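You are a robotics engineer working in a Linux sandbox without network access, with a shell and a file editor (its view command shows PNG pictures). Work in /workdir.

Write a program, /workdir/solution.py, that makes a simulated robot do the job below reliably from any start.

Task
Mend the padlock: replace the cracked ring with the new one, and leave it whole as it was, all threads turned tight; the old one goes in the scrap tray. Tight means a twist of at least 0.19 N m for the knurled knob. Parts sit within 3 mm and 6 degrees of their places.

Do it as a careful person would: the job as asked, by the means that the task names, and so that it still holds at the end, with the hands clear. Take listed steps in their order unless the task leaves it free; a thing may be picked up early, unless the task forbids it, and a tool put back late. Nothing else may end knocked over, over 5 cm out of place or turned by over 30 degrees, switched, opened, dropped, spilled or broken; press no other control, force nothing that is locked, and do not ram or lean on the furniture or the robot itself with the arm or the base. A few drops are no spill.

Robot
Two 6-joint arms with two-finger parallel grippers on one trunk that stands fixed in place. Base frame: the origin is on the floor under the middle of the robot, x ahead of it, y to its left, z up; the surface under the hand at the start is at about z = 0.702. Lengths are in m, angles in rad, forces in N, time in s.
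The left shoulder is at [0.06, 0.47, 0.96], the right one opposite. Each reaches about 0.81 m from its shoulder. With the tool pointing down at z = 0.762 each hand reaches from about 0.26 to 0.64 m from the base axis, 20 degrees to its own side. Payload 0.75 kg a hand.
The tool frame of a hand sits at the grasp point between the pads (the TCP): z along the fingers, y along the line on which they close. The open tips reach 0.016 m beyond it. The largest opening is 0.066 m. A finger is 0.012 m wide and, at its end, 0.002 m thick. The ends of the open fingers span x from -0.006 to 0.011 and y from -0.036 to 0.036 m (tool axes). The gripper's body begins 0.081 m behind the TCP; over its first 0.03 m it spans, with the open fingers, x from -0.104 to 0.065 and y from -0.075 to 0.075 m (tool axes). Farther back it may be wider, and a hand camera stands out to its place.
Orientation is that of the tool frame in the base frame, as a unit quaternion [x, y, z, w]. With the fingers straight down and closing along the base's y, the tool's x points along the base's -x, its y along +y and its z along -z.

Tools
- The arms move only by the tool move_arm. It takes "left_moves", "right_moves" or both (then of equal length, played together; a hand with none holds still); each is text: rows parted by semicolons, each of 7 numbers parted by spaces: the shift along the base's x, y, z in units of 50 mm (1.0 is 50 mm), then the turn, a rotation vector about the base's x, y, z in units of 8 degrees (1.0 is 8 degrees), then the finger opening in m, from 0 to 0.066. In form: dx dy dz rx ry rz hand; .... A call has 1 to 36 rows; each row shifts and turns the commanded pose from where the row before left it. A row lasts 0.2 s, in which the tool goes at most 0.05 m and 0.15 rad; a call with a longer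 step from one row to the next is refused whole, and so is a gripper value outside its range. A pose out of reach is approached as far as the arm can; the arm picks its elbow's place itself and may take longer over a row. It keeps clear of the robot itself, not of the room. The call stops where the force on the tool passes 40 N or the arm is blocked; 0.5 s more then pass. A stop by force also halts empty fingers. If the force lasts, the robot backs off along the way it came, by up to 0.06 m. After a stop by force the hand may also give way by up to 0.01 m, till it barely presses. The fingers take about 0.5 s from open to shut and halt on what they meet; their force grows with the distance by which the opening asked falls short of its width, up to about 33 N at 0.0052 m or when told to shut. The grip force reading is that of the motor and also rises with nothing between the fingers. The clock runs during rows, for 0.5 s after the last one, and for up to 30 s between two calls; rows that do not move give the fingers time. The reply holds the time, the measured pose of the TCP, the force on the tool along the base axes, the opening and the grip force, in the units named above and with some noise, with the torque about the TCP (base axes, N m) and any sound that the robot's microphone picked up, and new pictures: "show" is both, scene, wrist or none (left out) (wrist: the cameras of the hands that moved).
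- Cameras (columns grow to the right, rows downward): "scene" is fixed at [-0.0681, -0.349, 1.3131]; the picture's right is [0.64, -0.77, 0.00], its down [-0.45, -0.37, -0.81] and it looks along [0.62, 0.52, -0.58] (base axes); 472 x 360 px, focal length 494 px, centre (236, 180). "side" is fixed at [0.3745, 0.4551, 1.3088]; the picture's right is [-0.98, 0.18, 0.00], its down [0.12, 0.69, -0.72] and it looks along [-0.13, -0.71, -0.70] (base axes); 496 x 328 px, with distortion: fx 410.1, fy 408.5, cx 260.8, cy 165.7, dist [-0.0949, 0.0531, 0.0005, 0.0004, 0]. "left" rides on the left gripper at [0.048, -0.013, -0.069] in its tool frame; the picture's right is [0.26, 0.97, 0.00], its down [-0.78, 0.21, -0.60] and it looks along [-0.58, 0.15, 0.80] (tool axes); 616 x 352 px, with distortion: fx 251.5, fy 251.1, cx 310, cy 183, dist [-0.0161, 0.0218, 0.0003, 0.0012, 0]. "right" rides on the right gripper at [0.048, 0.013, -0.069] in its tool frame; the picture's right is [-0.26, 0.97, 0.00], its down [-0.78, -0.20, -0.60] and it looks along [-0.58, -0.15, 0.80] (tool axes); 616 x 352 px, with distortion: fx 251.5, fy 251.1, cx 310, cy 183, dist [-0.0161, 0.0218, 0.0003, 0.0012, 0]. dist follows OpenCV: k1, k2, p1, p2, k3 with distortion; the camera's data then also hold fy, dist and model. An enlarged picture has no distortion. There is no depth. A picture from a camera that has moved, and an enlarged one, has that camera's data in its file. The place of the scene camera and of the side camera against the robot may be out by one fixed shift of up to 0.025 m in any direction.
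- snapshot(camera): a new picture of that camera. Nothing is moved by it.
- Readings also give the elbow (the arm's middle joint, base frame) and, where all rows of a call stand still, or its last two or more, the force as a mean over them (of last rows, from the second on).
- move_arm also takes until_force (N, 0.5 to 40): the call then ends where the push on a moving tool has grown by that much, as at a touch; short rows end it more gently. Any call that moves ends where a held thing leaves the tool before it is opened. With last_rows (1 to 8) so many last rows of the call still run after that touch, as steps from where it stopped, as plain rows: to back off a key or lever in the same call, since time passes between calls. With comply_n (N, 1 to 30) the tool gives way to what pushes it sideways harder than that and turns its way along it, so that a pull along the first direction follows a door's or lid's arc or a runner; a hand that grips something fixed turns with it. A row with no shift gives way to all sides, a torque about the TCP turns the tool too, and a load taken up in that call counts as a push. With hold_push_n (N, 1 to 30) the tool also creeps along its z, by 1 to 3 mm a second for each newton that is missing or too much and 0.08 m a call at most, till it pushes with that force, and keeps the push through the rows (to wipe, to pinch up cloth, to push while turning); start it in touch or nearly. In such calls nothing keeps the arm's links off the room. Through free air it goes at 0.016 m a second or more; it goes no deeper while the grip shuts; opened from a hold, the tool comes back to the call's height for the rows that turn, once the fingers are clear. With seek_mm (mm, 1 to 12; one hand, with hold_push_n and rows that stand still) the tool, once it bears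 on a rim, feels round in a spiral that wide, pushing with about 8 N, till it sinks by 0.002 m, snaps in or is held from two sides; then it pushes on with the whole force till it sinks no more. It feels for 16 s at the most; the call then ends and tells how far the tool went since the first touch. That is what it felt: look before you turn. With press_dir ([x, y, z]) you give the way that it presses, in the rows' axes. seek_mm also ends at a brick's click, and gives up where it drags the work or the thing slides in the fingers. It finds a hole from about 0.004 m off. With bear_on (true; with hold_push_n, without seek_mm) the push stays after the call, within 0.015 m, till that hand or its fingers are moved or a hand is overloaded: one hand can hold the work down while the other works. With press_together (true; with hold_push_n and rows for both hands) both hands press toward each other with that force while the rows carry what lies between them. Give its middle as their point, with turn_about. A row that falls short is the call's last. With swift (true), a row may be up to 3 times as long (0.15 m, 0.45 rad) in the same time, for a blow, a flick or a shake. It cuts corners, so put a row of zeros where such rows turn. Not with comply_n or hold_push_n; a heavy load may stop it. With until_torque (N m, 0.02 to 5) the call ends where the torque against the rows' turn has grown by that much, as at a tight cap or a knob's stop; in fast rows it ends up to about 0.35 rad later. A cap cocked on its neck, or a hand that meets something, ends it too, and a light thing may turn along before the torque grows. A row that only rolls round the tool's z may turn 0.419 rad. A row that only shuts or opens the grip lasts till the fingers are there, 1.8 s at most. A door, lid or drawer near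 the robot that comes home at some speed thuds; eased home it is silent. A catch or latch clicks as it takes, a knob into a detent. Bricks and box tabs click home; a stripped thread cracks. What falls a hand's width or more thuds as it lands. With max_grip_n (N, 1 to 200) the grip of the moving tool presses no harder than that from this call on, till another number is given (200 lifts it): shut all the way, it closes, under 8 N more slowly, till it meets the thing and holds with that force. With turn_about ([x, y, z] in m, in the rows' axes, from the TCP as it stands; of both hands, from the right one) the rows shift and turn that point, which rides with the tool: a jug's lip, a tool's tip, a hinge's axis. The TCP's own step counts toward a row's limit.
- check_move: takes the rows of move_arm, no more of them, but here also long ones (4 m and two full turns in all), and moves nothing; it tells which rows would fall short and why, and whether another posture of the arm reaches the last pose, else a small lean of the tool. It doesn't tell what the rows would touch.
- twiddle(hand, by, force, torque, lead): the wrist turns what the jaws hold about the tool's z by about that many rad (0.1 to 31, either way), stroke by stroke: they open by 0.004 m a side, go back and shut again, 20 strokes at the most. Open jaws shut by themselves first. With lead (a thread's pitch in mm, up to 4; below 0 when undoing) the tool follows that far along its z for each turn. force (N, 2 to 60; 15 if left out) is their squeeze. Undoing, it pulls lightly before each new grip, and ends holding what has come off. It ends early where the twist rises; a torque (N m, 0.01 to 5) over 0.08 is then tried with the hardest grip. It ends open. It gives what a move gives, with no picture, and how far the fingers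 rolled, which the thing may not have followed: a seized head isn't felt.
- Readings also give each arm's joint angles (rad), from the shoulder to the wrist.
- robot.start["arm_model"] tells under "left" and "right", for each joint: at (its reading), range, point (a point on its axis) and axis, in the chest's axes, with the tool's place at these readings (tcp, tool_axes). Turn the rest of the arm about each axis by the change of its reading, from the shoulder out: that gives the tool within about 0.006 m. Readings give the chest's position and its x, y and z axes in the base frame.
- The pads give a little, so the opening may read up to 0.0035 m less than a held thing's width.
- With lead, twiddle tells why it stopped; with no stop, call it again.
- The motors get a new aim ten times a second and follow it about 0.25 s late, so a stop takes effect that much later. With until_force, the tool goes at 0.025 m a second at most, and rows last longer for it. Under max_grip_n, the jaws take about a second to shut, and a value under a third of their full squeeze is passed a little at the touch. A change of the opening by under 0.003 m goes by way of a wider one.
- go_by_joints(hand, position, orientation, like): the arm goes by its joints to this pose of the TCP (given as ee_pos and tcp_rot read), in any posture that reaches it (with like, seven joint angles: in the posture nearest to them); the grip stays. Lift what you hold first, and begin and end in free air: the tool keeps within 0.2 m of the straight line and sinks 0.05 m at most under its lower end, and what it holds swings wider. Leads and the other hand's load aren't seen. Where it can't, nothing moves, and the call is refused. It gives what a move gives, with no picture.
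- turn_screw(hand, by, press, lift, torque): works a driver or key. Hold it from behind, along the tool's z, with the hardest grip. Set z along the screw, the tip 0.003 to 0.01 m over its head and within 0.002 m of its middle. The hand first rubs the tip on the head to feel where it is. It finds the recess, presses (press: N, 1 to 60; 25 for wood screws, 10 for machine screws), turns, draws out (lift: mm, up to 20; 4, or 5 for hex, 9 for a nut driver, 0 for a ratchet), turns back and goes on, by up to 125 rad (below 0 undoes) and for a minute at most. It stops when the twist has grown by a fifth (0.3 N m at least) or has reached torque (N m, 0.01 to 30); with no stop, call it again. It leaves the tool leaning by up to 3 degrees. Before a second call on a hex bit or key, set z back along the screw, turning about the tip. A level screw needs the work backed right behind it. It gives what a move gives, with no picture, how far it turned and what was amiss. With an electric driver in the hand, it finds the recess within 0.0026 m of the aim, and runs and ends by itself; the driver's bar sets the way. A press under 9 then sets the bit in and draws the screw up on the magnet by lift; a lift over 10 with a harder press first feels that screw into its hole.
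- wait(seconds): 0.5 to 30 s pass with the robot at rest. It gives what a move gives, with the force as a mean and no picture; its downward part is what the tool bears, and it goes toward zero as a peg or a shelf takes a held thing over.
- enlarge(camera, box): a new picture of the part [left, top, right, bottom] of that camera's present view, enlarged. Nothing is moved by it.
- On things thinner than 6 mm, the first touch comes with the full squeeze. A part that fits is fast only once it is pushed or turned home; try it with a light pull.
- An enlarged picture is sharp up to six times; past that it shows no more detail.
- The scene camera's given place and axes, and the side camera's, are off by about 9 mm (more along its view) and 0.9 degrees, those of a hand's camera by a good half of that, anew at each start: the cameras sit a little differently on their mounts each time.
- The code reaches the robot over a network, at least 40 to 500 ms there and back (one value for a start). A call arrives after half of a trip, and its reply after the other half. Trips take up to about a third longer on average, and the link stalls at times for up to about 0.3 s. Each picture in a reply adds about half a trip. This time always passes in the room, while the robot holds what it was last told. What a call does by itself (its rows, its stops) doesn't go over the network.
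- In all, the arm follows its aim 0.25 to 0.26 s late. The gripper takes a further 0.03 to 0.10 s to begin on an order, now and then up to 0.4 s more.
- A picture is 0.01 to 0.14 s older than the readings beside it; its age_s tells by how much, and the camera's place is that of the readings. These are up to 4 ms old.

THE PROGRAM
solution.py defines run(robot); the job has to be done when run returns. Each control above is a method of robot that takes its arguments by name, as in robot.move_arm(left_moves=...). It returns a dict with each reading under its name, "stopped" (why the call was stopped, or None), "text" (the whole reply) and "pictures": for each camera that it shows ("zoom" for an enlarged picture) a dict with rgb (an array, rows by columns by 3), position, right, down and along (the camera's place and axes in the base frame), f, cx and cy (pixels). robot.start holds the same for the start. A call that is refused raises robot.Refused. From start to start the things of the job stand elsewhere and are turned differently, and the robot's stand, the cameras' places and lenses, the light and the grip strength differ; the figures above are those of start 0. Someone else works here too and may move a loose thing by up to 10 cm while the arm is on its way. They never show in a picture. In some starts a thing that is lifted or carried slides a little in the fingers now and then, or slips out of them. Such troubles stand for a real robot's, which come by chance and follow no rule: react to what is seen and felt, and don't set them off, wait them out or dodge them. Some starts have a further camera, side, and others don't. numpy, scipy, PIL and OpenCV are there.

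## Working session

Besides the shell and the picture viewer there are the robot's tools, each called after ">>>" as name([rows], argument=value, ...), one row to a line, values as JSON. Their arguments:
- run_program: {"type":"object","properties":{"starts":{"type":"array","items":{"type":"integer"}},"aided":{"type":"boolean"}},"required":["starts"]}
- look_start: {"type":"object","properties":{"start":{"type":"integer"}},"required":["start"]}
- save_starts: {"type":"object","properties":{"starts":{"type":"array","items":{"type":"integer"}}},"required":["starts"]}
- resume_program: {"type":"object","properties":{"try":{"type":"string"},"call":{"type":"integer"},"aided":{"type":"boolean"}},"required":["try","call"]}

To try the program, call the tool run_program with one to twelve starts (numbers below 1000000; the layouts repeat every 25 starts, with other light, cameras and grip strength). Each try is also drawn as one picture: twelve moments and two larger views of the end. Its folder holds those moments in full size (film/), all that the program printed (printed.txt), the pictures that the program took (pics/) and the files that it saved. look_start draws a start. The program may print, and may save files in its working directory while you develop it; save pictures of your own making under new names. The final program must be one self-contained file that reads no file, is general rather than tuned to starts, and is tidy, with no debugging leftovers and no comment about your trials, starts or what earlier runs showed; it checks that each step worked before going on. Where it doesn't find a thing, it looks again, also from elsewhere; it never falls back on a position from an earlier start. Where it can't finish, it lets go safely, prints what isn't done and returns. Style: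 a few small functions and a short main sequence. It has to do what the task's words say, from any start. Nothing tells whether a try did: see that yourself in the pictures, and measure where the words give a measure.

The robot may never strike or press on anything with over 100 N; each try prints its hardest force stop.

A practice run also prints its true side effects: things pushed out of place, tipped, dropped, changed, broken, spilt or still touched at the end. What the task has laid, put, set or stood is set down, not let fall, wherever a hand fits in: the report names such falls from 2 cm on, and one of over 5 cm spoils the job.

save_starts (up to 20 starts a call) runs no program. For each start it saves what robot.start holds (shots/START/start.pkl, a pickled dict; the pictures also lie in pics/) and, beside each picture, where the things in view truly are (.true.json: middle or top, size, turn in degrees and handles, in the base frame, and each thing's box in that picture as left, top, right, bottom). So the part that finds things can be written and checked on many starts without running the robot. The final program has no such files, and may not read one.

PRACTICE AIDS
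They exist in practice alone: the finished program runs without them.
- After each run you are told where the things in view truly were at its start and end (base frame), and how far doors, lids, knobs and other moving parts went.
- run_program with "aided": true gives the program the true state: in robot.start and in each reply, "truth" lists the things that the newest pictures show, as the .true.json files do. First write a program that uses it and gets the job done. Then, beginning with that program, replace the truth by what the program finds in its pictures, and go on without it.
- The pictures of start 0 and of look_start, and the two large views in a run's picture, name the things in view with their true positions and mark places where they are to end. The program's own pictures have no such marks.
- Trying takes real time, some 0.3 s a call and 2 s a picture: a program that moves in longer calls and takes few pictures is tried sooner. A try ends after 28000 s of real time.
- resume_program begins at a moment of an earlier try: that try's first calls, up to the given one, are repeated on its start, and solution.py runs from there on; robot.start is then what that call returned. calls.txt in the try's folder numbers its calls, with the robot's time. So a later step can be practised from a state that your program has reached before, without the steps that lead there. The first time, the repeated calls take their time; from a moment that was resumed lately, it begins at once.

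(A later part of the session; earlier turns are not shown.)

View /workdir/runs/047_start306/film.png

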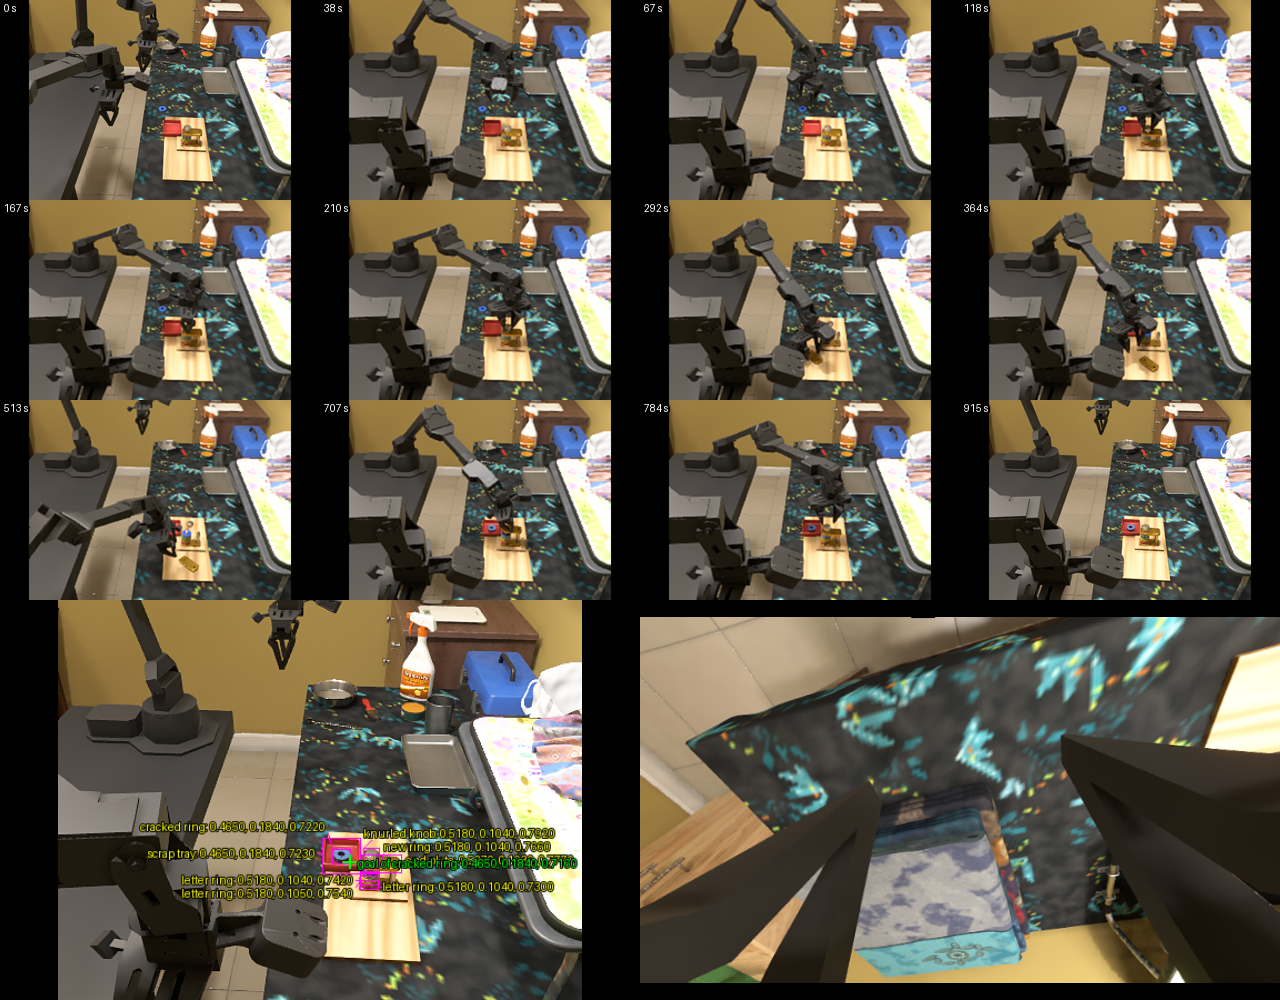

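>>> run_program(starts=[312,313,314,315,316,317,318,319,320,321,322,323])

```text
start 312: the program ran to its end; ended at 593 s after 425 calls; force stops 0; side effects: none; picture: runs/048_start312/film.png
truly, at the start (base frame, m): letter ring middle [0.425, 0.1, 0.73], turned -90.0 degrees; letter ring middle [0.425, 0.1, 0.742], turned -90.0 degrees; letter ring middle [0.425, 0.1, 0.754], turned -90.0 degrees; new ring middle [0.374, 0.266, 0.718], turned -130.0 degrees; end plate middle [0.444, 0.1, 0.777], turned -90.0 degrees; knurled knob middle [0.425, 0.1, 0.792], turned -90.0 degrees; cracked ring middle [0.425, 0.1, 0.766], turned -90.0 degrees; scrap top [0.425, -0.015, 0.716], turned -90.0 degrees; scrap tray middle [0.425, -0.015, 0.723], turned -90.0 degrees; padlock frame middle [0.444, 0.1, 0.751], turned -90.0 degrees; mending board middle [0.425, 0.1, 0.711], turned -90.0 degrees; striped rag middle [0.82, 0.22, 0.956], its own corners [[0.787, 0.402, 0.942], [0.748, 0.094, 0.942], [0.916, 0.107, 0.942], [0.934, 0.294, 0.942]], 60% lying open; steel tray middle [0.61, 0.575, 0.716], turned -88.0 degrees
truly, at the end (base frame, m): letter ring middle [0.423, 0.101, 0.73], turned -92.0 degrees; letter ring middle [0.423, 0.101, 0.742], turned -92.0 degrees; letter ring middle [0.423, 0.101, 0.754], turned -92.0 degrees; new ring middle [0.423, 0.101, 0.766], turned -92.0 degrees; end plate middle [0.442, 0.101, 0.777], turned -92.0 degrees; knurled knob middle [0.423, 0.102, 0.792], turned 130.0 degrees; cracked ring middle [0.424, -0.015, 0.722], turned 78.0 degrees; scrap top [0.424, -0.016, 0.716], turned -90.0 degrees
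The knob is tight: the wrist read 0.29 N m.
The padlock is mended.

start 313: the program ran to its end; ended at 716 s after 510 calls; force stops 0; side effects: none; picture: runs/048_start313/film.png
truly, at the start (base frame, m): letter ring middle [0.425, 0.05, 0.73], turned -90.0 degrees; letter ring middle [0.425, 0.05, 0.742], turned -90.0 degrees; letter ring middle [0.425, 0.05, 0.754], turned -90.0 degrees; new ring middle [0.434, 0.215, 0.718], turned 127.0 degrees; end plate middle [0.444, 0.05, 0.777], turned -90.0 degrees; knurled knob middle [0.425, 0.05, 0.792], turned -90.0 degrees; cracked ring middle [0.425, 0.05, 0.766], turned -90.0 degrees; scrap top [0.425, -0.065, 0.716], turned -90.0 degrees; padlock frame middle [0.444, 0.05, 0.751], turned -90.0 degrees; scrap tray middle [0.425, -0.065, 0.723], turned -90.0 degrees; mending board middle [0.425, 0.05, 0.711], turned -90.0 degrees
truly, at the end (base frame, m): letter ring middle [0.424, 0.051, 0.73], turned -91.0 degrees; letter ring middle [0.424, 0.051, 0.742], turned -91.0 degrees; letter ring middle [0.424, 0.051, 0.754], turned -91.0 degrees; new ring middle [0.424, 0.051, 0.766], turned -91.0 degrees; end plate middle [0.442, 0.05, 0.777], turned -92.0 degrees; knurled knob middle [0.424, 0.051, 0.792], turned 72.0 degrees; cracked ring middle [0.423, -0.064, 0.722], turned -90.0 degrees; scrap top [0.425, -0.065, 0.716], turned -90.0 degrees
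The knob is tight: the wrist read 0.35 N m.
The padlock is mended.

start 314: the program ran to its end; ended at 583 s after 429 calls; force stops 0; side effects: none; picture: runs/048_start314/film.png
truly, at the start (base frame, m): letter ring middle [0.425, 0.15, 0.73], turned -90.0 degrees; letter ring middle [0.425, 0.15, 0.742], turned -90.0 degrees; letter ring middle [0.425, 0.15, 0.754], turned -90.0 degrees; new ring middle [0.346, 0.266, 0.718], turned 176.0 degrees; end plate middle [0.444, 0.15, 0.777], turned -90.0 degrees; knurled knob middle [0.425, 0.15, 0.792], turned -90.0 degrees; cracked ring middle [0.425, 0.15, 0.766], turned -90.0 degrees; scrap top [0.443, 0.06, 0.716], turned 13.0 degrees; scrap tray middle [0.443, 0.06, 0.723], turned 13.0 degrees; padlock frame middle [0.444, 0.15, 0.751], turned -90.0 degrees; mending board middle [0.425, 0.15, 0.711], turned -90.0 degrees; striped rag middle [0.82, 0.27, 0.956], its own corners [[0.787, 0.452, 0.942], [0.748, 0.144, 0.942], [0.916, 0.157, 0.942], [0.934, 0.344, 0.942]], 60% lying open; steel tray middle [0.61, 0.625, 0.716], turned -88.0 degrees; large screwdriver middle [0.791, 0.015, 0.955], turned 96.0 degrees; cable lock middle [0.864, 0.424, 0.951], turned -98.0 degrees
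truly, at the end (base frame, m): letter ring middle [0.425, 0.151, 0.73], turned -92.0 degrees; letter ring middle [0.425, 0.151, 0.742], turned -92.0 degrees; letter ring middle [0.425, 0.151, 0.754], turned -92.0 degrees; new ring middle [0.425, 0.151, 0.766], turned -92.0 degrees; end plate middle [0.443, 0.15, 0.777], turned -92.0 degrees; knurled knob middle [0.424, 0.151, 0.792], turned 126.0 degrees; cracked ring middle [0.443, 0.06, 0.722], turned 18.0 degrees; scrap top [0.442, 0.06, 0.716], turned 13.0 degrees; padlock frame middle [0.443, 0.15, 0.751], turned -91.0 degrees; mending board middle [0.425, 0.15, 0.711], turned -90.0 degrees
The knob is tight: the wrist read 0.29 N m.
The padlock is mended.

start 315: the program ran to its end; ended at 805 s after 468 calls; force stops 0; side effects: none; picture: runs/048_start315/film.png
truly, at the start (base frame, m): letter ring middle [0.425, 0.1, 0.73], turned -90.0 degrees; letter ring middle [0.425, 0.1, 0.742], turned -90.0 degrees; letter ring middle [0.425, 0.1, 0.754], turned -90.0 degrees; new ring middle [0.354, 0.161, 0.718], turned 143.0 degrees; end plate middle [0.444, 0.1, 0.777], turned -90.0 degrees; knurled knob middle [0.425, 0.1, 0.792], turned -90.0 degrees; cracked ring middle [0.425, 0.1, 0.766], turned -90.0 degrees; scrap top [0.425, -0.015, 0.716], turned -90.0 degrees; scrap tray middle [0.425, -0.015, 0.723], turned -90.0 degrees; padlock frame middle [0.444, 0.1, 0.751], turned -90.0 degrees; mending board middle [0.425, 0.1, 0.711], turned -90.0 degrees; striped rag middle [0.82, 0.22, 0.956], its own corners [[0.787, 0.402, 0.942], [0.748, 0.094, 0.942], [0.916, 0.107, 0.942], [0.934, 0.294, 0.942]], 60% lying open; short screwdriver middle [0.815, 0.096, 0.951], turned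 78.0 degrees; cable lock middle [0.864, 0.374, 0.951], turned -98.0 degrees; steel tray middle [0.61, 0.575, 0.716], turned -88.0 degrees
truly, at the end (base frame, m): letter ring middle [0.423, 0.102, 0.73], turned -91.0 degrees; letter ring middle [0.423, 0.102, 0.742], turned -91.0 degrees; letter ring middle [0.423, 0.102, 0.754], turned -91.0 degrees; new ring middle [0.423, 0.102, 0.766], turned -91.0 degrees; end plate middle [0.442, 0.101, 0.777], turned -92.0 degrees; knurled knob middle [0.423, 0.102, 0.792], turned 157.0 degrees; cracked ring middle [0.424, -0.013, 0.722], turned 79.0 degrees; scrap top [0.423, -0.014, 0.716], turned -90.0 degrees
Trouble: the knob is not where it should be
The knob is tight: the wrist read 0.30 N m.
The padlock is mended.

start 316: the program ran to its end; ended at 810 s after 420 calls; force stops 0; side effects: none; picture: runs/048_start316/film.png
truly, at the start (base frame, m): letter ring middle [0.475, 0.1, 0.73], turned -90.0 degrees; letter ring middle [0.475, 0.1, 0.742], turned -90.0 degrees; letter ring middle [0.475, 0.1, 0.754], turned -90.0 degrees; new ring middle [0.43, 0.213, 0.718], turned 30.0 degrees; end plate middle [0.494, 0.1, 0.777], turned -90.0 degrees; knurled knob middle [0.475, 0.1, 0.792], turned -90.0 degrees; cracked ring middle [0.475, 0.1, 0.766], turned -90.0 degrees; scrap top [0.384, 0.076, 0.715], turned 110.0 degrees; scrap tray middle [0.383, 0.076, 0.722], turned 110.0 degrees; padlock frame middle [0.494, 0.1, 0.751], turned -90.0 degrees; mending board middle [0.475, 0.1, 0.711], turned -90.0 degrees
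truly, at the end (base frame, m): letter ring middle [0.473, 0.102, 0.73], turned -91.0 degrees; letter ring middle [0.473, 0.102, 0.742], turned -91.0 degrees; letter ring middle [0.473, 0.102, 0.754], turned -91.0 degrees; new ring middle [0.473, 0.102, 0.766], turned -93.0 degrees; end plate middle [0.492, 0.101, 0.777], turned -92.0 degrees; knurled knob middle [0.473, 0.102, 0.792], turned 111.0 degrees; cracked ring middle [0.378, 0.077, 0.72], turned -72.0 degrees; scrap top [0.38, 0.077, 0.715], turned 109.0 degrees
Trouble: the end plate is not where it should be
The knob is tight: the wrist read 0.30 N m.
The padlock is mended.

start 317: the program ran to its end; ended at 559 s after 408 calls; force stops 0; side effects: none; picture: runs/048_start317/film.png
truly, at the start (base frame, m): letter ring middle [0.425, 0.1, 0.73], turned -90.0 degrees; letter ring middle [0.425, 0.1, 0.742], turned -90.0 degrees; letter ring middle [0.425, 0.1, 0.754], turned -90.0 degrees; new ring middle [0.473, 0.257, 0.718], turned -142.0 degrees; end plate middle [0.444, 0.1, 0.777], turned -90.0 degrees; knurled knob middle [0.425, 0.1, 0.792], turned -90.0 degrees; cracked ring middle [0.425, 0.1, 0.766], turned -90.0 degrees; scrap top [0.324, 0.106, 0.714], turned -39.0 degrees; scrap tray middle [0.323, 0.106, 0.721], turned -39.0 degrees; padlock frame middle [0.444, 0.1, 0.751], turned -90.0 degrees; mending board middle [0.425, 0.1, 0.711], turned -90.0 degrees; thin screwdriver middle [0.777, 0.17, 0.949], turned 70.0 degrees; striped rag middle [0.82, 0.22, 0.956], its own corners [[0.787, 0.402, 0.942], [0.748, 0.094, 0.942], [0.916, 0.107, 0.942], [0.934, 0.294, 0.942]], 60% lying open; cable lock middle [0.864, 0.374, 0.951], turned -98.0 degrees
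truly, at the end (base frame, m): letter ring middle [0.424, 0.101, 0.73], turned -92.0 degrees; letter ring middle [0.424, 0.101, 0.742], turned -92.0 degrees; letter ring middle [0.424, 0.101, 0.754], turned -92.0 degrees; new ring middle [0.424, 0.101, 0.766], turned -90.0 degrees; end plate middle [0.443, 0.1, 0.777], turned -92.0 degrees; knurled knob middle [0.424, 0.101, 0.792], turned 126.0 degrees; cracked ring middle [0.321, 0.105, 0.72], turned -76.0 degrees; scrap top [0.321, 0.107, 0.714], turned -39.0 degrees
The knob is tight: the wrist read 0.30 N m.
The padlock is mended.

start 318: the program ran to its end; ended at 661 s after 467 calls; force stops 0; side effects: none; picture: runs/048_start318/film.png
truly, at the start (base frame, m): letter ring middle [0.475, -0.05, 0.73], turned -90.0 degrees; letter ring middle [0.475, -0.05, 0.742], turned -90.0 degrees; letter ring middle [0.475, -0.05, 0.754], turned -90.0 degrees; new ring middle [0.487, 0.074, 0.718], turned 23.0 degrees; end plate middle [0.494, -0.05, 0.777], turned -90.0 degrees; knurled knob middle [0.475, -0.05, 0.792], turned -90.0 degrees; cracked ring middle [0.475, -0.05, 0.766], turned -90.0 degrees; scrap top [0.475, -0.165, 0.716], turned -90.0 degrees; scrap tray middle [0.475, -0.165, 0.723], turned -90.0 degrees; padlock frame middle [0.494, -0.05, 0.751], turned -90.0 degrees; mending board middle [0.475, -0.05, 0.711], turned -90.0 degrees
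truly, at the end (base frame, m): letter ring middle [0.474, -0.05, 0.73], turned -91.0 degrees; letter ring middle [0.474, -0.05, 0.742], turned -91.0 degrees; letter ring middle [0.474, -0.051, 0.754], turned -91.0 degrees; new ring middle [0.474, -0.051, 0.766], turned -91.0 degrees; end plate middle [0.493, -0.051, 0.777], turned -92.0 degrees; knurled knob middle [0.474, -0.05, 0.792], turned 111.0 degrees; cracked ring middle [0.477, -0.165, 0.722], turned -90.0 degrees; scrap top [0.474, -0.166, 0.716], turned -90.0 degrees; spanner middle [0.39, 0.65, 0.706], turned -10.0 degrees; scrap tray middle [0.474, -0.166, 0.723], turned -90.0 degrees
The knob is tight: the wrist read 0.29 N m.
The padlock is mended.

start 319: the program ran to its end; ended at 630 s after 418 calls; force stops 0; side effects: none; picture: runs/048_start319/film.png
truly, at the start (base frame, m): letter ring middle [0.425, 0.1, 0.73], turned -90.0 degrees; letter ring middle [0.425, 0.1, 0.742], turned -90.0 degrees; letter ring middle [0.425, 0.1, 0.754], turned -90.0 degrees; new ring middle [0.331, 0.199, 0.714], turned 129.0 degrees; end plate middle [0.444, 0.1, 0.777], turned -90.0 degrees; knurled knob middle [0.425, 0.1, 0.792], turned -90.0 degrees; cracked ring middle [0.425, 0.1, 0.766], turned -90.0 degrees; scrap top [0.426, 0.013, 0.716], turned 91.0 degrees; scrap tray middle [0.426, 0.013, 0.723], turned 91.0 degrees; padlock frame middle [0.444, 0.1, 0.751], turned -90.0 degrees; mending board middle [0.425, 0.1, 0.711], turned -90.0 degrees
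truly, at the end (base frame, m): letter ring middle [0.423, 0.102, 0.73], turned -92.0 degrees; letter ring middle [0.423, 0.102, 0.742], turned -92.0 degrees; letter ring middle [0.423, 0.102, 0.754], turned -92.0 degrees; new ring middle [0.423, 0.102, 0.766], turned -92.0 degrees; end plate middle [0.442, 0.101, 0.777], turned -92.0 degrees; knurled knob middle [0.423, 0.102, 0.792], turned 125.0 degrees; cracked ring middle [0.425, 0.014, 0.722], turned 30.0 degrees; scrap top [0.425, 0.015, 0.716], turned 91.0 degrees
Trouble: the fingers did not meet the knob squarely
The knob is tight: the wrist read 0.29 N m.
The padlock is mended.

start 320: the program ran to its end; ended at 700 s after 449 calls; force stops 0; side effects: none; picture: runs/048_start320/film.png
truly, at the start (base frame, m): letter ring middle [0.475, 0.05, 0.73], turned -90.0 degrees; letter ring middle [0.475, 0.05, 0.742], turned -90.0 degrees; letter ring middle [0.475, 0.05, 0.754], turned -90.0 degrees; new ring middle [0.482, 0.226, 0.715], turned -139.0 degrees; end plate middle [0.494, 0.05, 0.777], turned -90.0 degrees; knurled knob middle [0.475, 0.05, 0.792], turned -90.0 degrees; cracked ring middle [0.475, 0.05, 0.766], turned -90.0 degrees; scrap top [0.475, -0.065, 0.716], turned -90.0 degrees; scrap tray middle [0.475, -0.065, 0.723], turned -90.0 degrees; padlock frame middle [0.494, 0.05, 0.751], turned -90.0 degrees; mending board middle [0.475, 0.05, 0.711], turned -90.0 degrees
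truly, at the end (base frame, m): letter ring middle [0.473, 0.051, 0.73], turned -91.0 degrees; letter ring middle [0.473, 0.051, 0.742], turned -91.0 degrees; letter ring middle [0.473, 0.051, 0.754], turned -91.0 degrees; new ring middle [0.473, 0.051, 0.766], turned -91.0 degrees; end plate middle [0.493, 0.051, 0.777], turned -92.0 degrees; knurled knob middle [0.473, 0.052, 0.792], turned -106.0 degrees; cracked ring middle [0.473, -0.065, 0.722], turned -45.0 degrees; scrap top [0.475, -0.066, 0.716], turned -90.0 degrees
Trouble: the end plate is not where it should be
The knob is tight: the wrist read 0.32 N m.
The padlock is mended.

start 321: the program ran to its end; ended at 670 s after 443 calls; force stops 0; side effects: none; picture: runs/048_start321/film.png
truly, at the start (base frame, m): letter ring middle [0.475, 0.05, 0.73], turned -90.0 degrees; letter ring middle [0.475, 0.05, 0.742], turned -90.0 degrees; letter ring middle [0.475, 0.05, 0.754], turned -90.0 degrees; new ring middle [0.383, 0.112, 0.715], turned -57.0 degrees; end plate middle [0.494, 0.05, 0.777], turned -90.0 degrees; knurled knob middle [0.475, 0.05, 0.792], turned -90.0 degrees; cracked ring middle [0.475, 0.05, 0.766], turned -90.0 degrees; scrap top [0.475, -0.065, 0.716], turned -90.0 degrees; scrap tray middle [0.475, -0.065, 0.723], turned -90.0 degrees; padlock frame middle [0.494, 0.05, 0.751], turned -90.0 degrees; mending board middle [0.475, 0.05, 0.711], turned -90.0 degrees
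truly, at the end (base frame, m): letter ring middle [0.473, 0.052, 0.73], turned -91.0 degrees; letter ring middle [0.473, 0.052, 0.742], turned -91.0 degrees; letter ring middle [0.473, 0.052, 0.754], turned -91.0 degrees; new ring middle [0.473, 0.052, 0.766], turned -91.0 degrees; end plate middle [0.492, 0.051, 0.777], turned -93.0 degrees; knurled knob middle [0.473, 0.052, 0.792], turned 114.0 degrees; cracked ring middle [0.471, -0.063, 0.722], turned -89.0 degrees; scrap top [0.473, -0.064, 0.716], turned -90.0 degrees
The knob is tight: the wrist read 0.29 N m.
The padlock is mended.

start 322: the program ran to its end; ended at 699 s after 506 calls; force stops 0; side effects: none; picture: runs/048_start322/film.png
truly, at the start (base frame, m): letter ring middle [0.425, 0.0, 0.73], turned -90.0 degrees; letter ring middle [0.425, 0.0, 0.742], turned -90.0 degrees; letter ring middle [0.425, 0.0, 0.754], turned -90.0 degrees; new ring middle [0.473, 0.112, 0.718], turned -63.0 degrees; end plate middle [0.444, 0.0, 0.777], turned -90.0 degrees; knurled knob middle [0.425, 0.0, 0.792], turned -90.0 degrees; cracked ring middle [0.425, 0.0, 0.766], turned -90.0 degrees; scrap top [0.324, 0.024, 0.714], turned -62.0 degrees; scrap tray middle [0.323, 0.024, 0.721], turned -62.0 degrees; padlock frame middle [0.444, 0.0, 0.751], turned -90.0 degrees; mending board middle [0.425, 0.0, 0.711], turned -90.0 degrees; thin screwdriver middle [0.777, 0.07, 0.949], turned 70.0 degrees
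truly, at the end (base frame, m): letter ring middle [0.419, -0.007, 0.73], turned -92.0 degrees; letter ring middle [0.419, -0.007, 0.742], turned -92.0 degrees; letter ring middle [0.419, -0.007, 0.754], turned -92.0 degrees; new ring middle [0.419, -0.007, 0.766], turned -92.0 degrees; end plate middle [0.438, -0.008, 0.777], turned -93.0 degrees; knurled knob middle [0.419, -0.007, 0.792], turned 54.0 degrees; cracked ring middle [0.316, 0.02, 0.719], turned -86.0 degrees; scrap top [0.318, 0.019, 0.714], turned -65.0 degrees; spanner middle [0.34, 0.7, 0.706], turned -10.0 degrees; steel tray middle [0.61, 0.475, 0.716], turned -88.0 degrees
The knob is tight: the wrist read 0.30 N m.
The padlock is mended.

start 323: the program ran to its end; ended at 645 s after 463 calls; force stops 0; side effects: none; picture: runs/048_start323/film.png
truly, at the start (base frame, m): letter ring middle [0.425, 0.0, 0.73], turned -90.0 degrees; letter ring middle [0.425, 0.0, 0.742], turned -90.0 degrees; letter ring middle [0.425, 0.0, 0.754], turned -90.0 degrees; new ring middle [0.523, 0.05, 0.713], turned -119.0 degrees; end plate middle [0.444, 0.0, 0.777], turned -90.0 degrees; knurled knob middle [0.425, 0.0, 0.792], turned -90.0 degrees; cracked ring middle [0.425, 0.0, 0.766], turned -90.0 degrees; scrap top [0.365, 0.133, 0.716], turned -2.0 degrees; padlock frame middle [0.444, 0.0, 0.751], turned -90.0 degrees; scrap tray middle [0.365, 0.133, 0.723], turned -2.0 degrees; mending board middle [0.425, 0.0, 0.711], turned -90.0 degrees
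truly, at the end (base frame, m): letter ring middle [0.42, -0.003, 0.73], turned -93.0 degrees; letter ring middle [0.42, -0.003, 0.742], turned -93.0 degrees; letter ring middle [0.42, -0.003, 0.754], turned -93.0 degrees; new ring middle [0.42, -0.003, 0.766], turned -93.0 degrees; end plate middle [0.439, -0.004, 0.777], turned -93.0 degrees; knurled knob middle [0.42, -0.003, 0.792], turned 84.0 degrees; cracked ring middle [0.364, 0.134, 0.722], turned -77.0 degrees; scrap top [0.363, 0.131, 0.716], turned -4.0 degrees; scrap tray middle [0.363, 0.131, 0.723], turned -4.0 degrees; steel tray middle [0.61, 0.475, 0.716], turned -88.0 degrees
The knob is tight: the wrist read 0.32 N m.
The padlock is mended.
```

```bash
cd /workdir && md5sum solution.py && for d in runs/047_start3* runs/048_start3*; do echo "== $d: $(cat $d/printed.txt | tr '\n' '|')"; done; head -5 runs/048_start315/calls.txt | cut -c1-250; for s in 048_start315 048_start316 048_start319 048_start320 047_start306 047_start307; do echo == $s; grep -i -n -E "left the|slip|thud|stopp|fell" runs/$s/calls.txt | cut -c1-200 | head; done; ls runs/048_start315/pics | head -5; ls runs/048_start315/pics | wc -l
```

```text
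dab1a9a8ceb36b7e95daf3862190713a  solution.py
== runs/047_start300: The knob is tight: the wrist read 0.31 N m.|The padlock is mended.|
== runs/047_start301: The knob is tight: the wrist read 0.29 N m.|The padlock is mended.|
== runs/047_start302: The knob is tight: the wrist read 0.29 N m.|The padlock is mended.|
== runs/047_start303: The knob is tight: the wrist read 0.31 N m.|The padlock is mended.|
== runs/047_start304: The knob is tight: the wrist read 0.30 N m.|The padlock is mended.|
== runs/047_start305: The knob is tight: the wrist read 0.33 N m.|The padlock is mended.|
== runs/047_start306: Trouble: the end plate is not where it should be|Trouble: the end plate could not be gripped where it lay|Trouble: the end plate could not be gripped where it lay|Trouble: the end plate could not be gripped where it lay|The knob is tight: the wrist read 0.30 N m.|The padlock is mended.|
== runs/047_start307: Trouble: stopped in row 8 (left hand): the held thing left the tool; the commanded pose is now the measured one|The knob is tight: the wrist read 0.30 N m.|The padlock is mended.|
== runs/047_start308: The knob is tight: the wrist read 0.29 N m.|The padlock is mended.|
== runs/047_start309: The knob is tight: the wrist read 0.32 N m.|The padlock is mended.|
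== runs/047_start310: The knob is tight: the wrist read 0.31 N m.|The padlock is mended.|
== runs/047_start311: The knob is tight: the wrist read 0.33 N m.|The padlock is mended.|
== runs/048_start312: The knob is tight: the wrist read 0.29 N m.|The padlock is mended.|
== runs/048_start313: The knob is tight: the wrist read 0.35 N m.|The padlock is mended.|
== runs/048_start314: The knob is tight: the wrist read 0.29 N m.|The padlock is mended.|
== runs/048_start315: Trouble: the knob is not where it should be|The knob is tight: the wrist read 0.30 N m.|The padlock is mended.|
== runs/048_start316: Trouble: the end plate is not where it should be|The knob is tight: the wrist read 0.30 N m.|The padlock is mended.|
== runs/048_start317: The knob is tight: the wrist read 0.30 N m.|The padlock is mended.|
== runs/048_start318: The knob is tight: the wrist read 0.29 N m.|The padlock is mended.|
== runs/048_start319: Trouble: the fingers did not meet the knob squarely|The knob is tight: the wrist read 0.29 N m.|The padlock is mended.|
== runs/048_start320: Trouble: the end plate is not where it should be|The knob is tight: the wrist read 0.32 N m.|The padlock is mended.|
== runs/048_start321: The knob is tight: the wrist read 0.29 N m.|The padlock is mended.|
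== runs/048_start322: The knob is tight: the wrist read 0.30 N m.|The padlock is mended.|
== runs/048_start323: The knob is tight: the wrist read 0.32 N m.|The padlock is mended.|
1 1.0 s snapshot
2 1.3 s snapshot
3 1.5 s enlarge
4 1.8 s enlarge
5 4.3 s go_by_joints
== 048_start315
== 048_start316
== 048_start319
== 048_start320
== 047_start306
== 047_start307
000_left.json
000_left.png
000_right.json
000_right.png
000_scene.json
184
```

View /workdir/runs/048_start315/film.png

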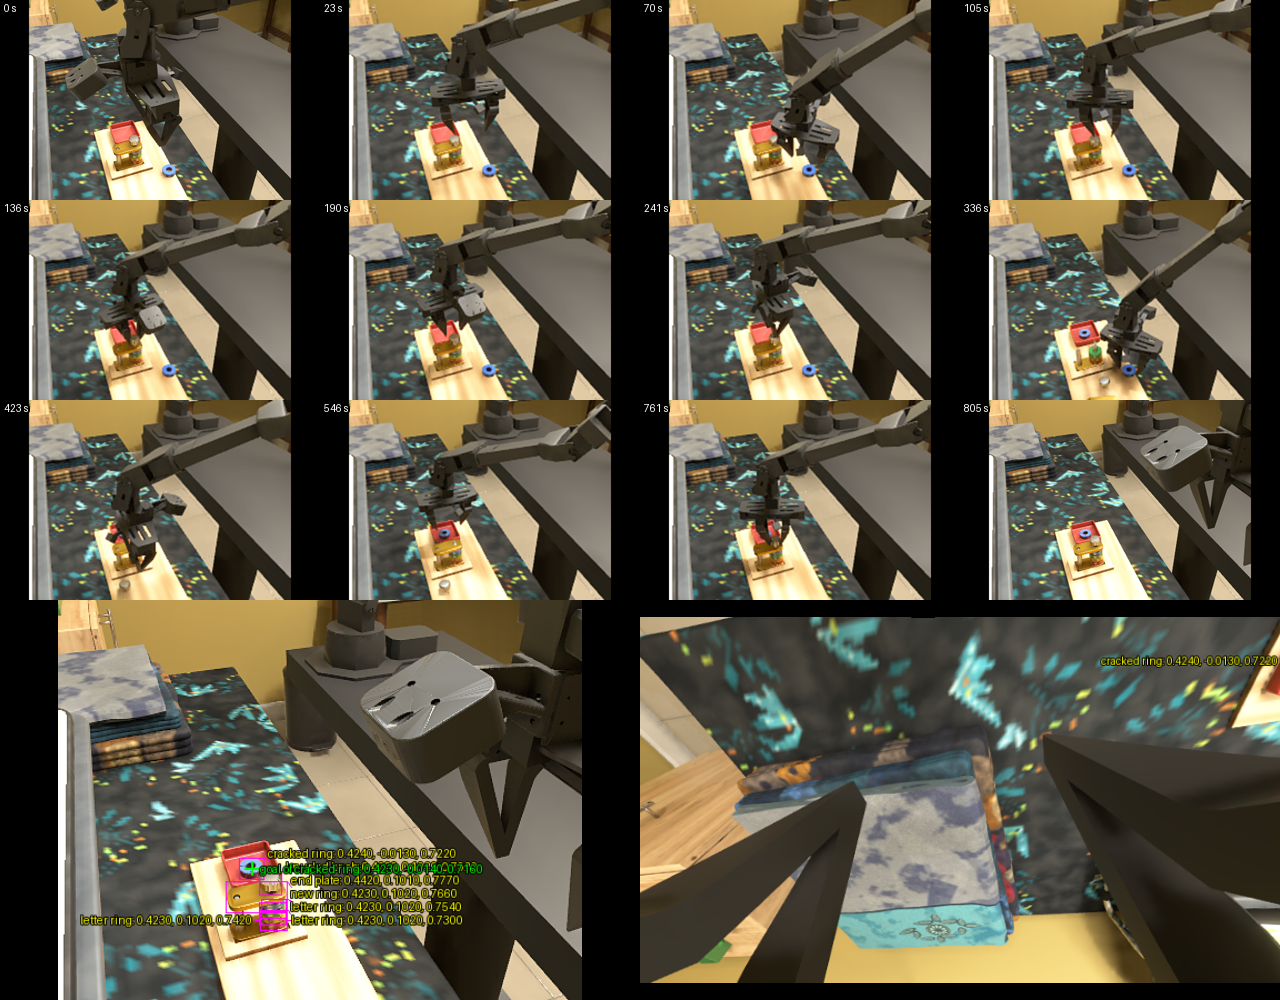

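```bash
cd /workdir && cat > /tmp/sheet.py <<'E'
import sys,glob,cv2,numpy as np
d,a,b,out=sys.argv[1],int(sys.argv[2]),int(sys.argv[3]),sys.argv[4]
fs=sorted(glob.glob(f'runs/{d}/pics/*zoom*.png'))
print(d,len(fs))
ims=[]
for f in fs[a:b]:
    im=cv2.resize(cv2.imread(f),(246,140)); cv2.putText(im,f.split('/')[-1][:3],(2,14),0,.5,(0,255,255),1); ims.append(im)
while len(ims)%7: ims.append(ims[0]*0)
cv2.imwrite(out,np.vstack([np.hstack(ims[i:i+7]) for i in range(0,len(ims),7)]))
E
python3 /tmp/sheet.py 047_start307 20 83 /tmp/s307.png; python3 /tmp/sheet.py 048_start316 20 76 /tmp/s316.png; python3 /tmp/sheet.py 048_start320 20 76 /tmp/s320.png; python3 /tmp/sheet.py 048_start315 20 76 /tmp/s315.png
```

```text
047_start307 74
048_start316 76
048_start320 77
048_start315 86
```

View /tmp/s307.png

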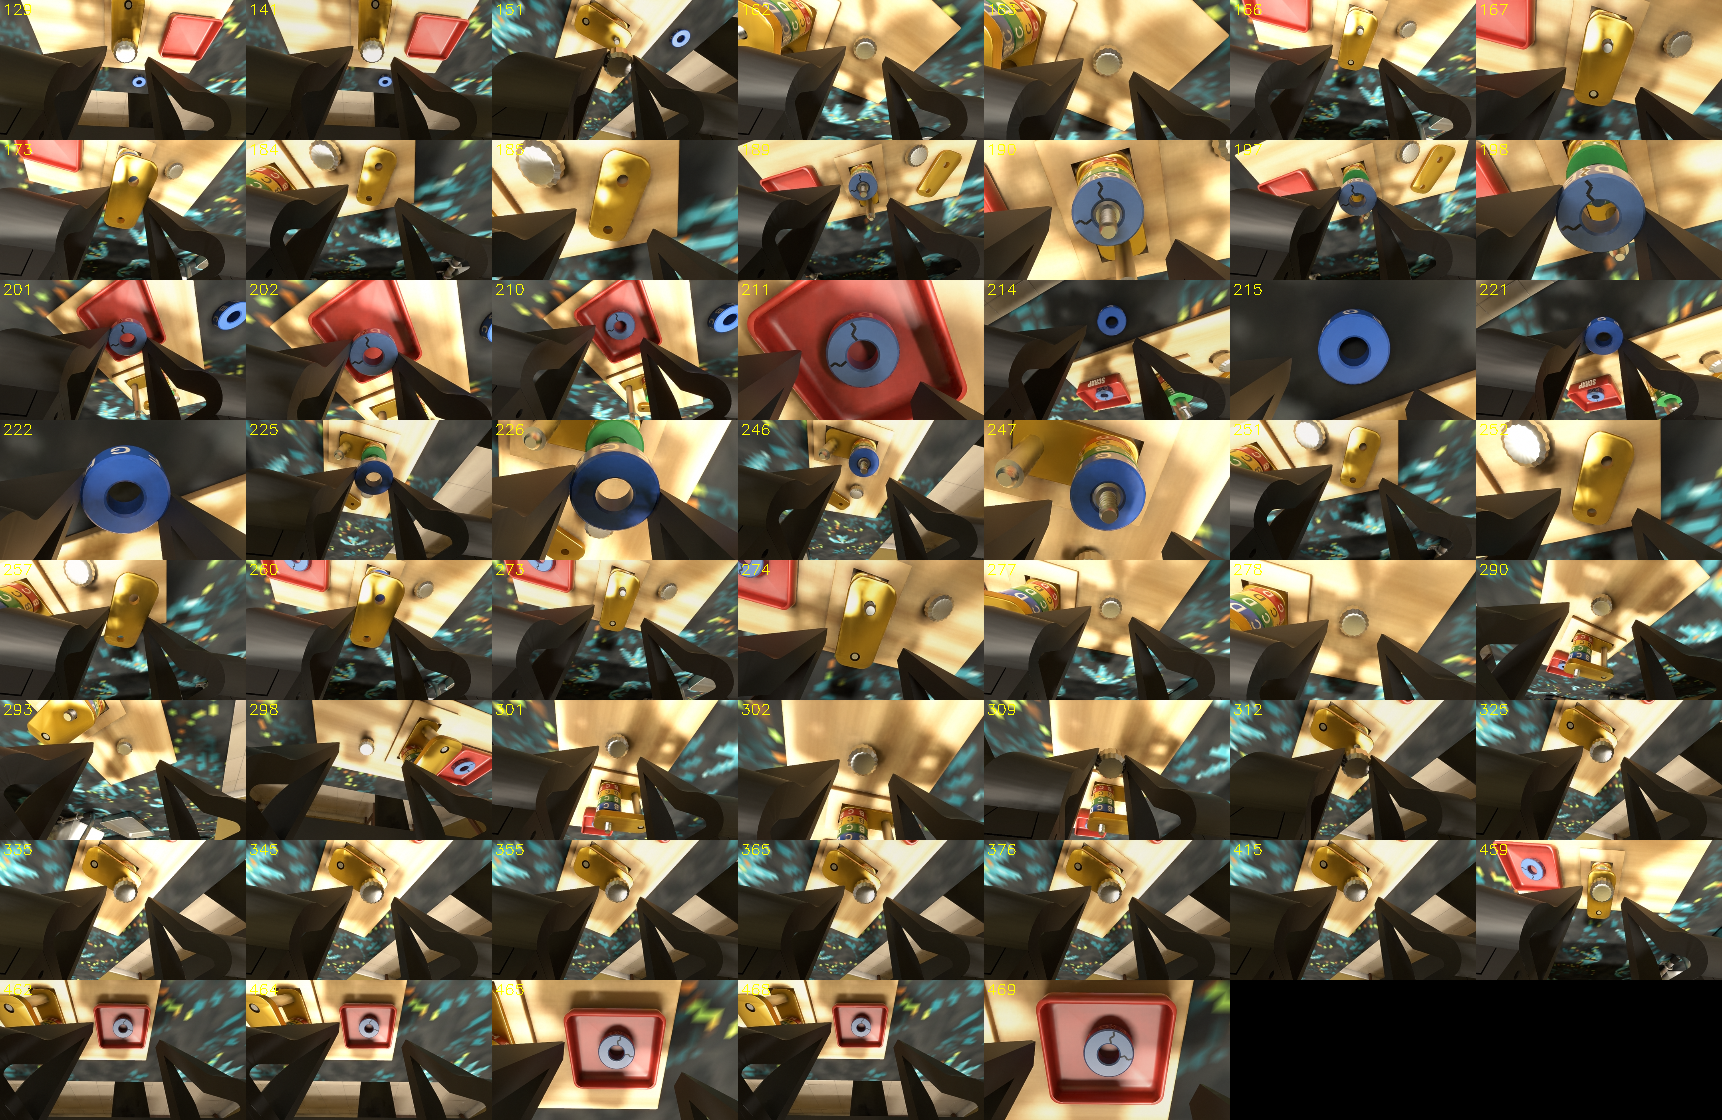

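View /tmp/s316.png

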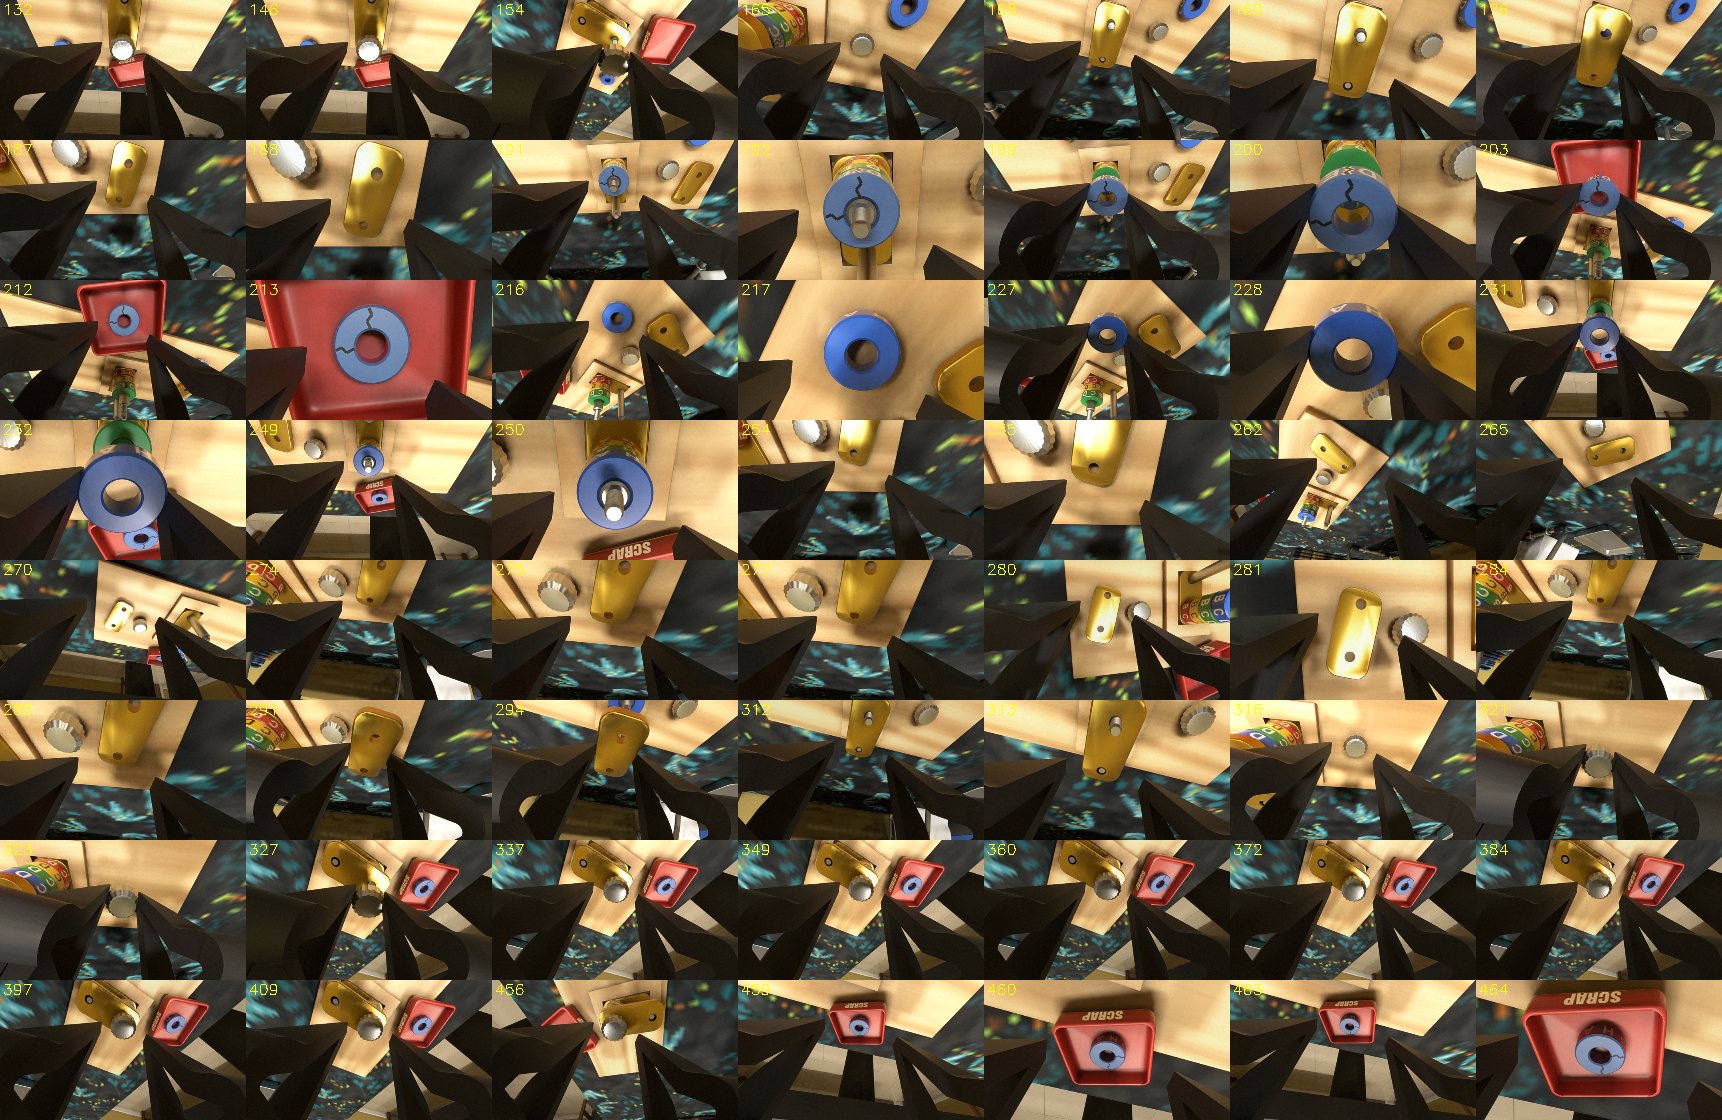

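View /tmp/s320.png

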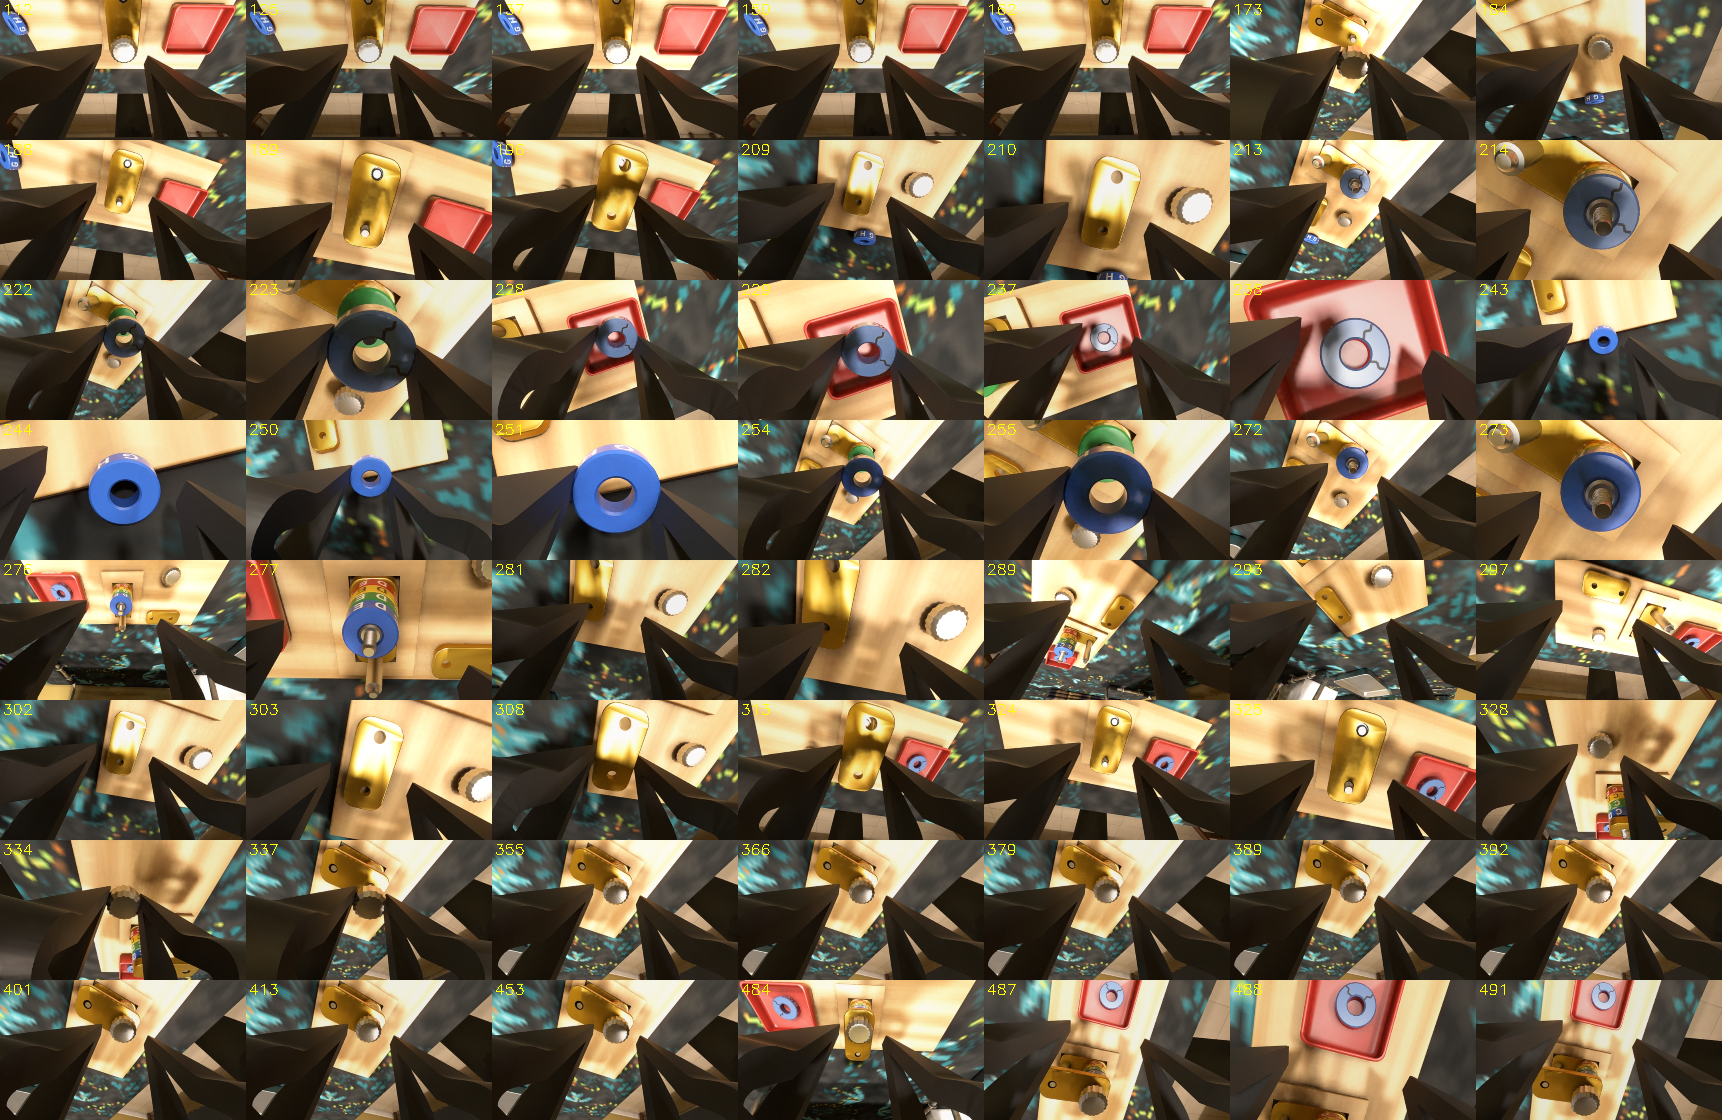

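>>> run_program(starts=[324])

```text
start 324: the program ran to its end; ended at 709 s after 419 calls; force stops 0; side effects: none; picture: runs/049_start324/film.png
truly, at the start (base frame, m): letter ring middle [0.475, 0.15, 0.73], turned -90.0 degrees; letter ring middle [0.475, 0.15, 0.742], turned -90.0 degrees; letter ring middle [0.475, 0.15, 0.754], turned -90.0 degrees; new ring middle [0.345, 0.231, 0.708], turned 170.0 degrees; end plate middle [0.494, 0.15, 0.777], turned -90.0 degrees; knurled knob middle [0.475, 0.15, 0.792], turned -90.0 degrees; cracked ring middle [0.475, 0.15, 0.766], turned -90.0 degrees; scrap top [0.53, 0.065, 0.716], turned -180.0 degrees; padlock frame middle [0.494, 0.15, 0.751], turned -90.0 degrees; scrap tray middle [0.53, 0.065, 0.723], turned -180.0 degrees; mending board middle [0.475, 0.15, 0.711], turned -90.0 degrees; steel tray middle [0.66, 0.625, 0.716], turned -88.0 degrees; striped rag middle [0.87, 0.27, 0.956], its own corners [[0.837, 0.452, 0.942], [0.798, 0.144, 0.942], [0.966, 0.157, 0.942], [0.984, 0.344, 0.942]], 60% lying open
truly, at the end (base frame, m): letter ring middle [0.472, 0.153, 0.73], turned -92.0 degrees; letter ring middle [0.472, 0.153, 0.742], turned -92.0 degrees; letter ring middle [0.472, 0.153, 0.754], turned -92.0 degrees; new ring middle [0.472, 0.153, 0.766], turned -92.0 degrees; end plate middle [0.491, 0.152, 0.777], turned -92.0 degrees; knurled knob middle [0.472, 0.153, 0.792], turned 105.0 degrees; cracked ring middle [0.526, 0.069, 0.722], turned -134.0 degrees; scrap top [0.527, 0.067, 0.716], turned 180.0 degrees; padlock frame middle [0.491, 0.152, 0.751], turned -92.0 degrees
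The knob is tight: the wrist read 0.32 N m.
The padlock is mended.
```

```bash
cd /workdir && md5sum solution.py dev/final_a.py && cmp solution.py runs/049_start324/solution.py && echo same && grep -n -E "open\(|truth|pickle|imwrite|np\.load|np\.save" solution.py; echo done
```

```text
dab1a9a8ceb36b7e95daf3862190713a  solution.py
dab1a9a8ceb36b7e95daf3862190713a  dev/final_a.py
same
done
```

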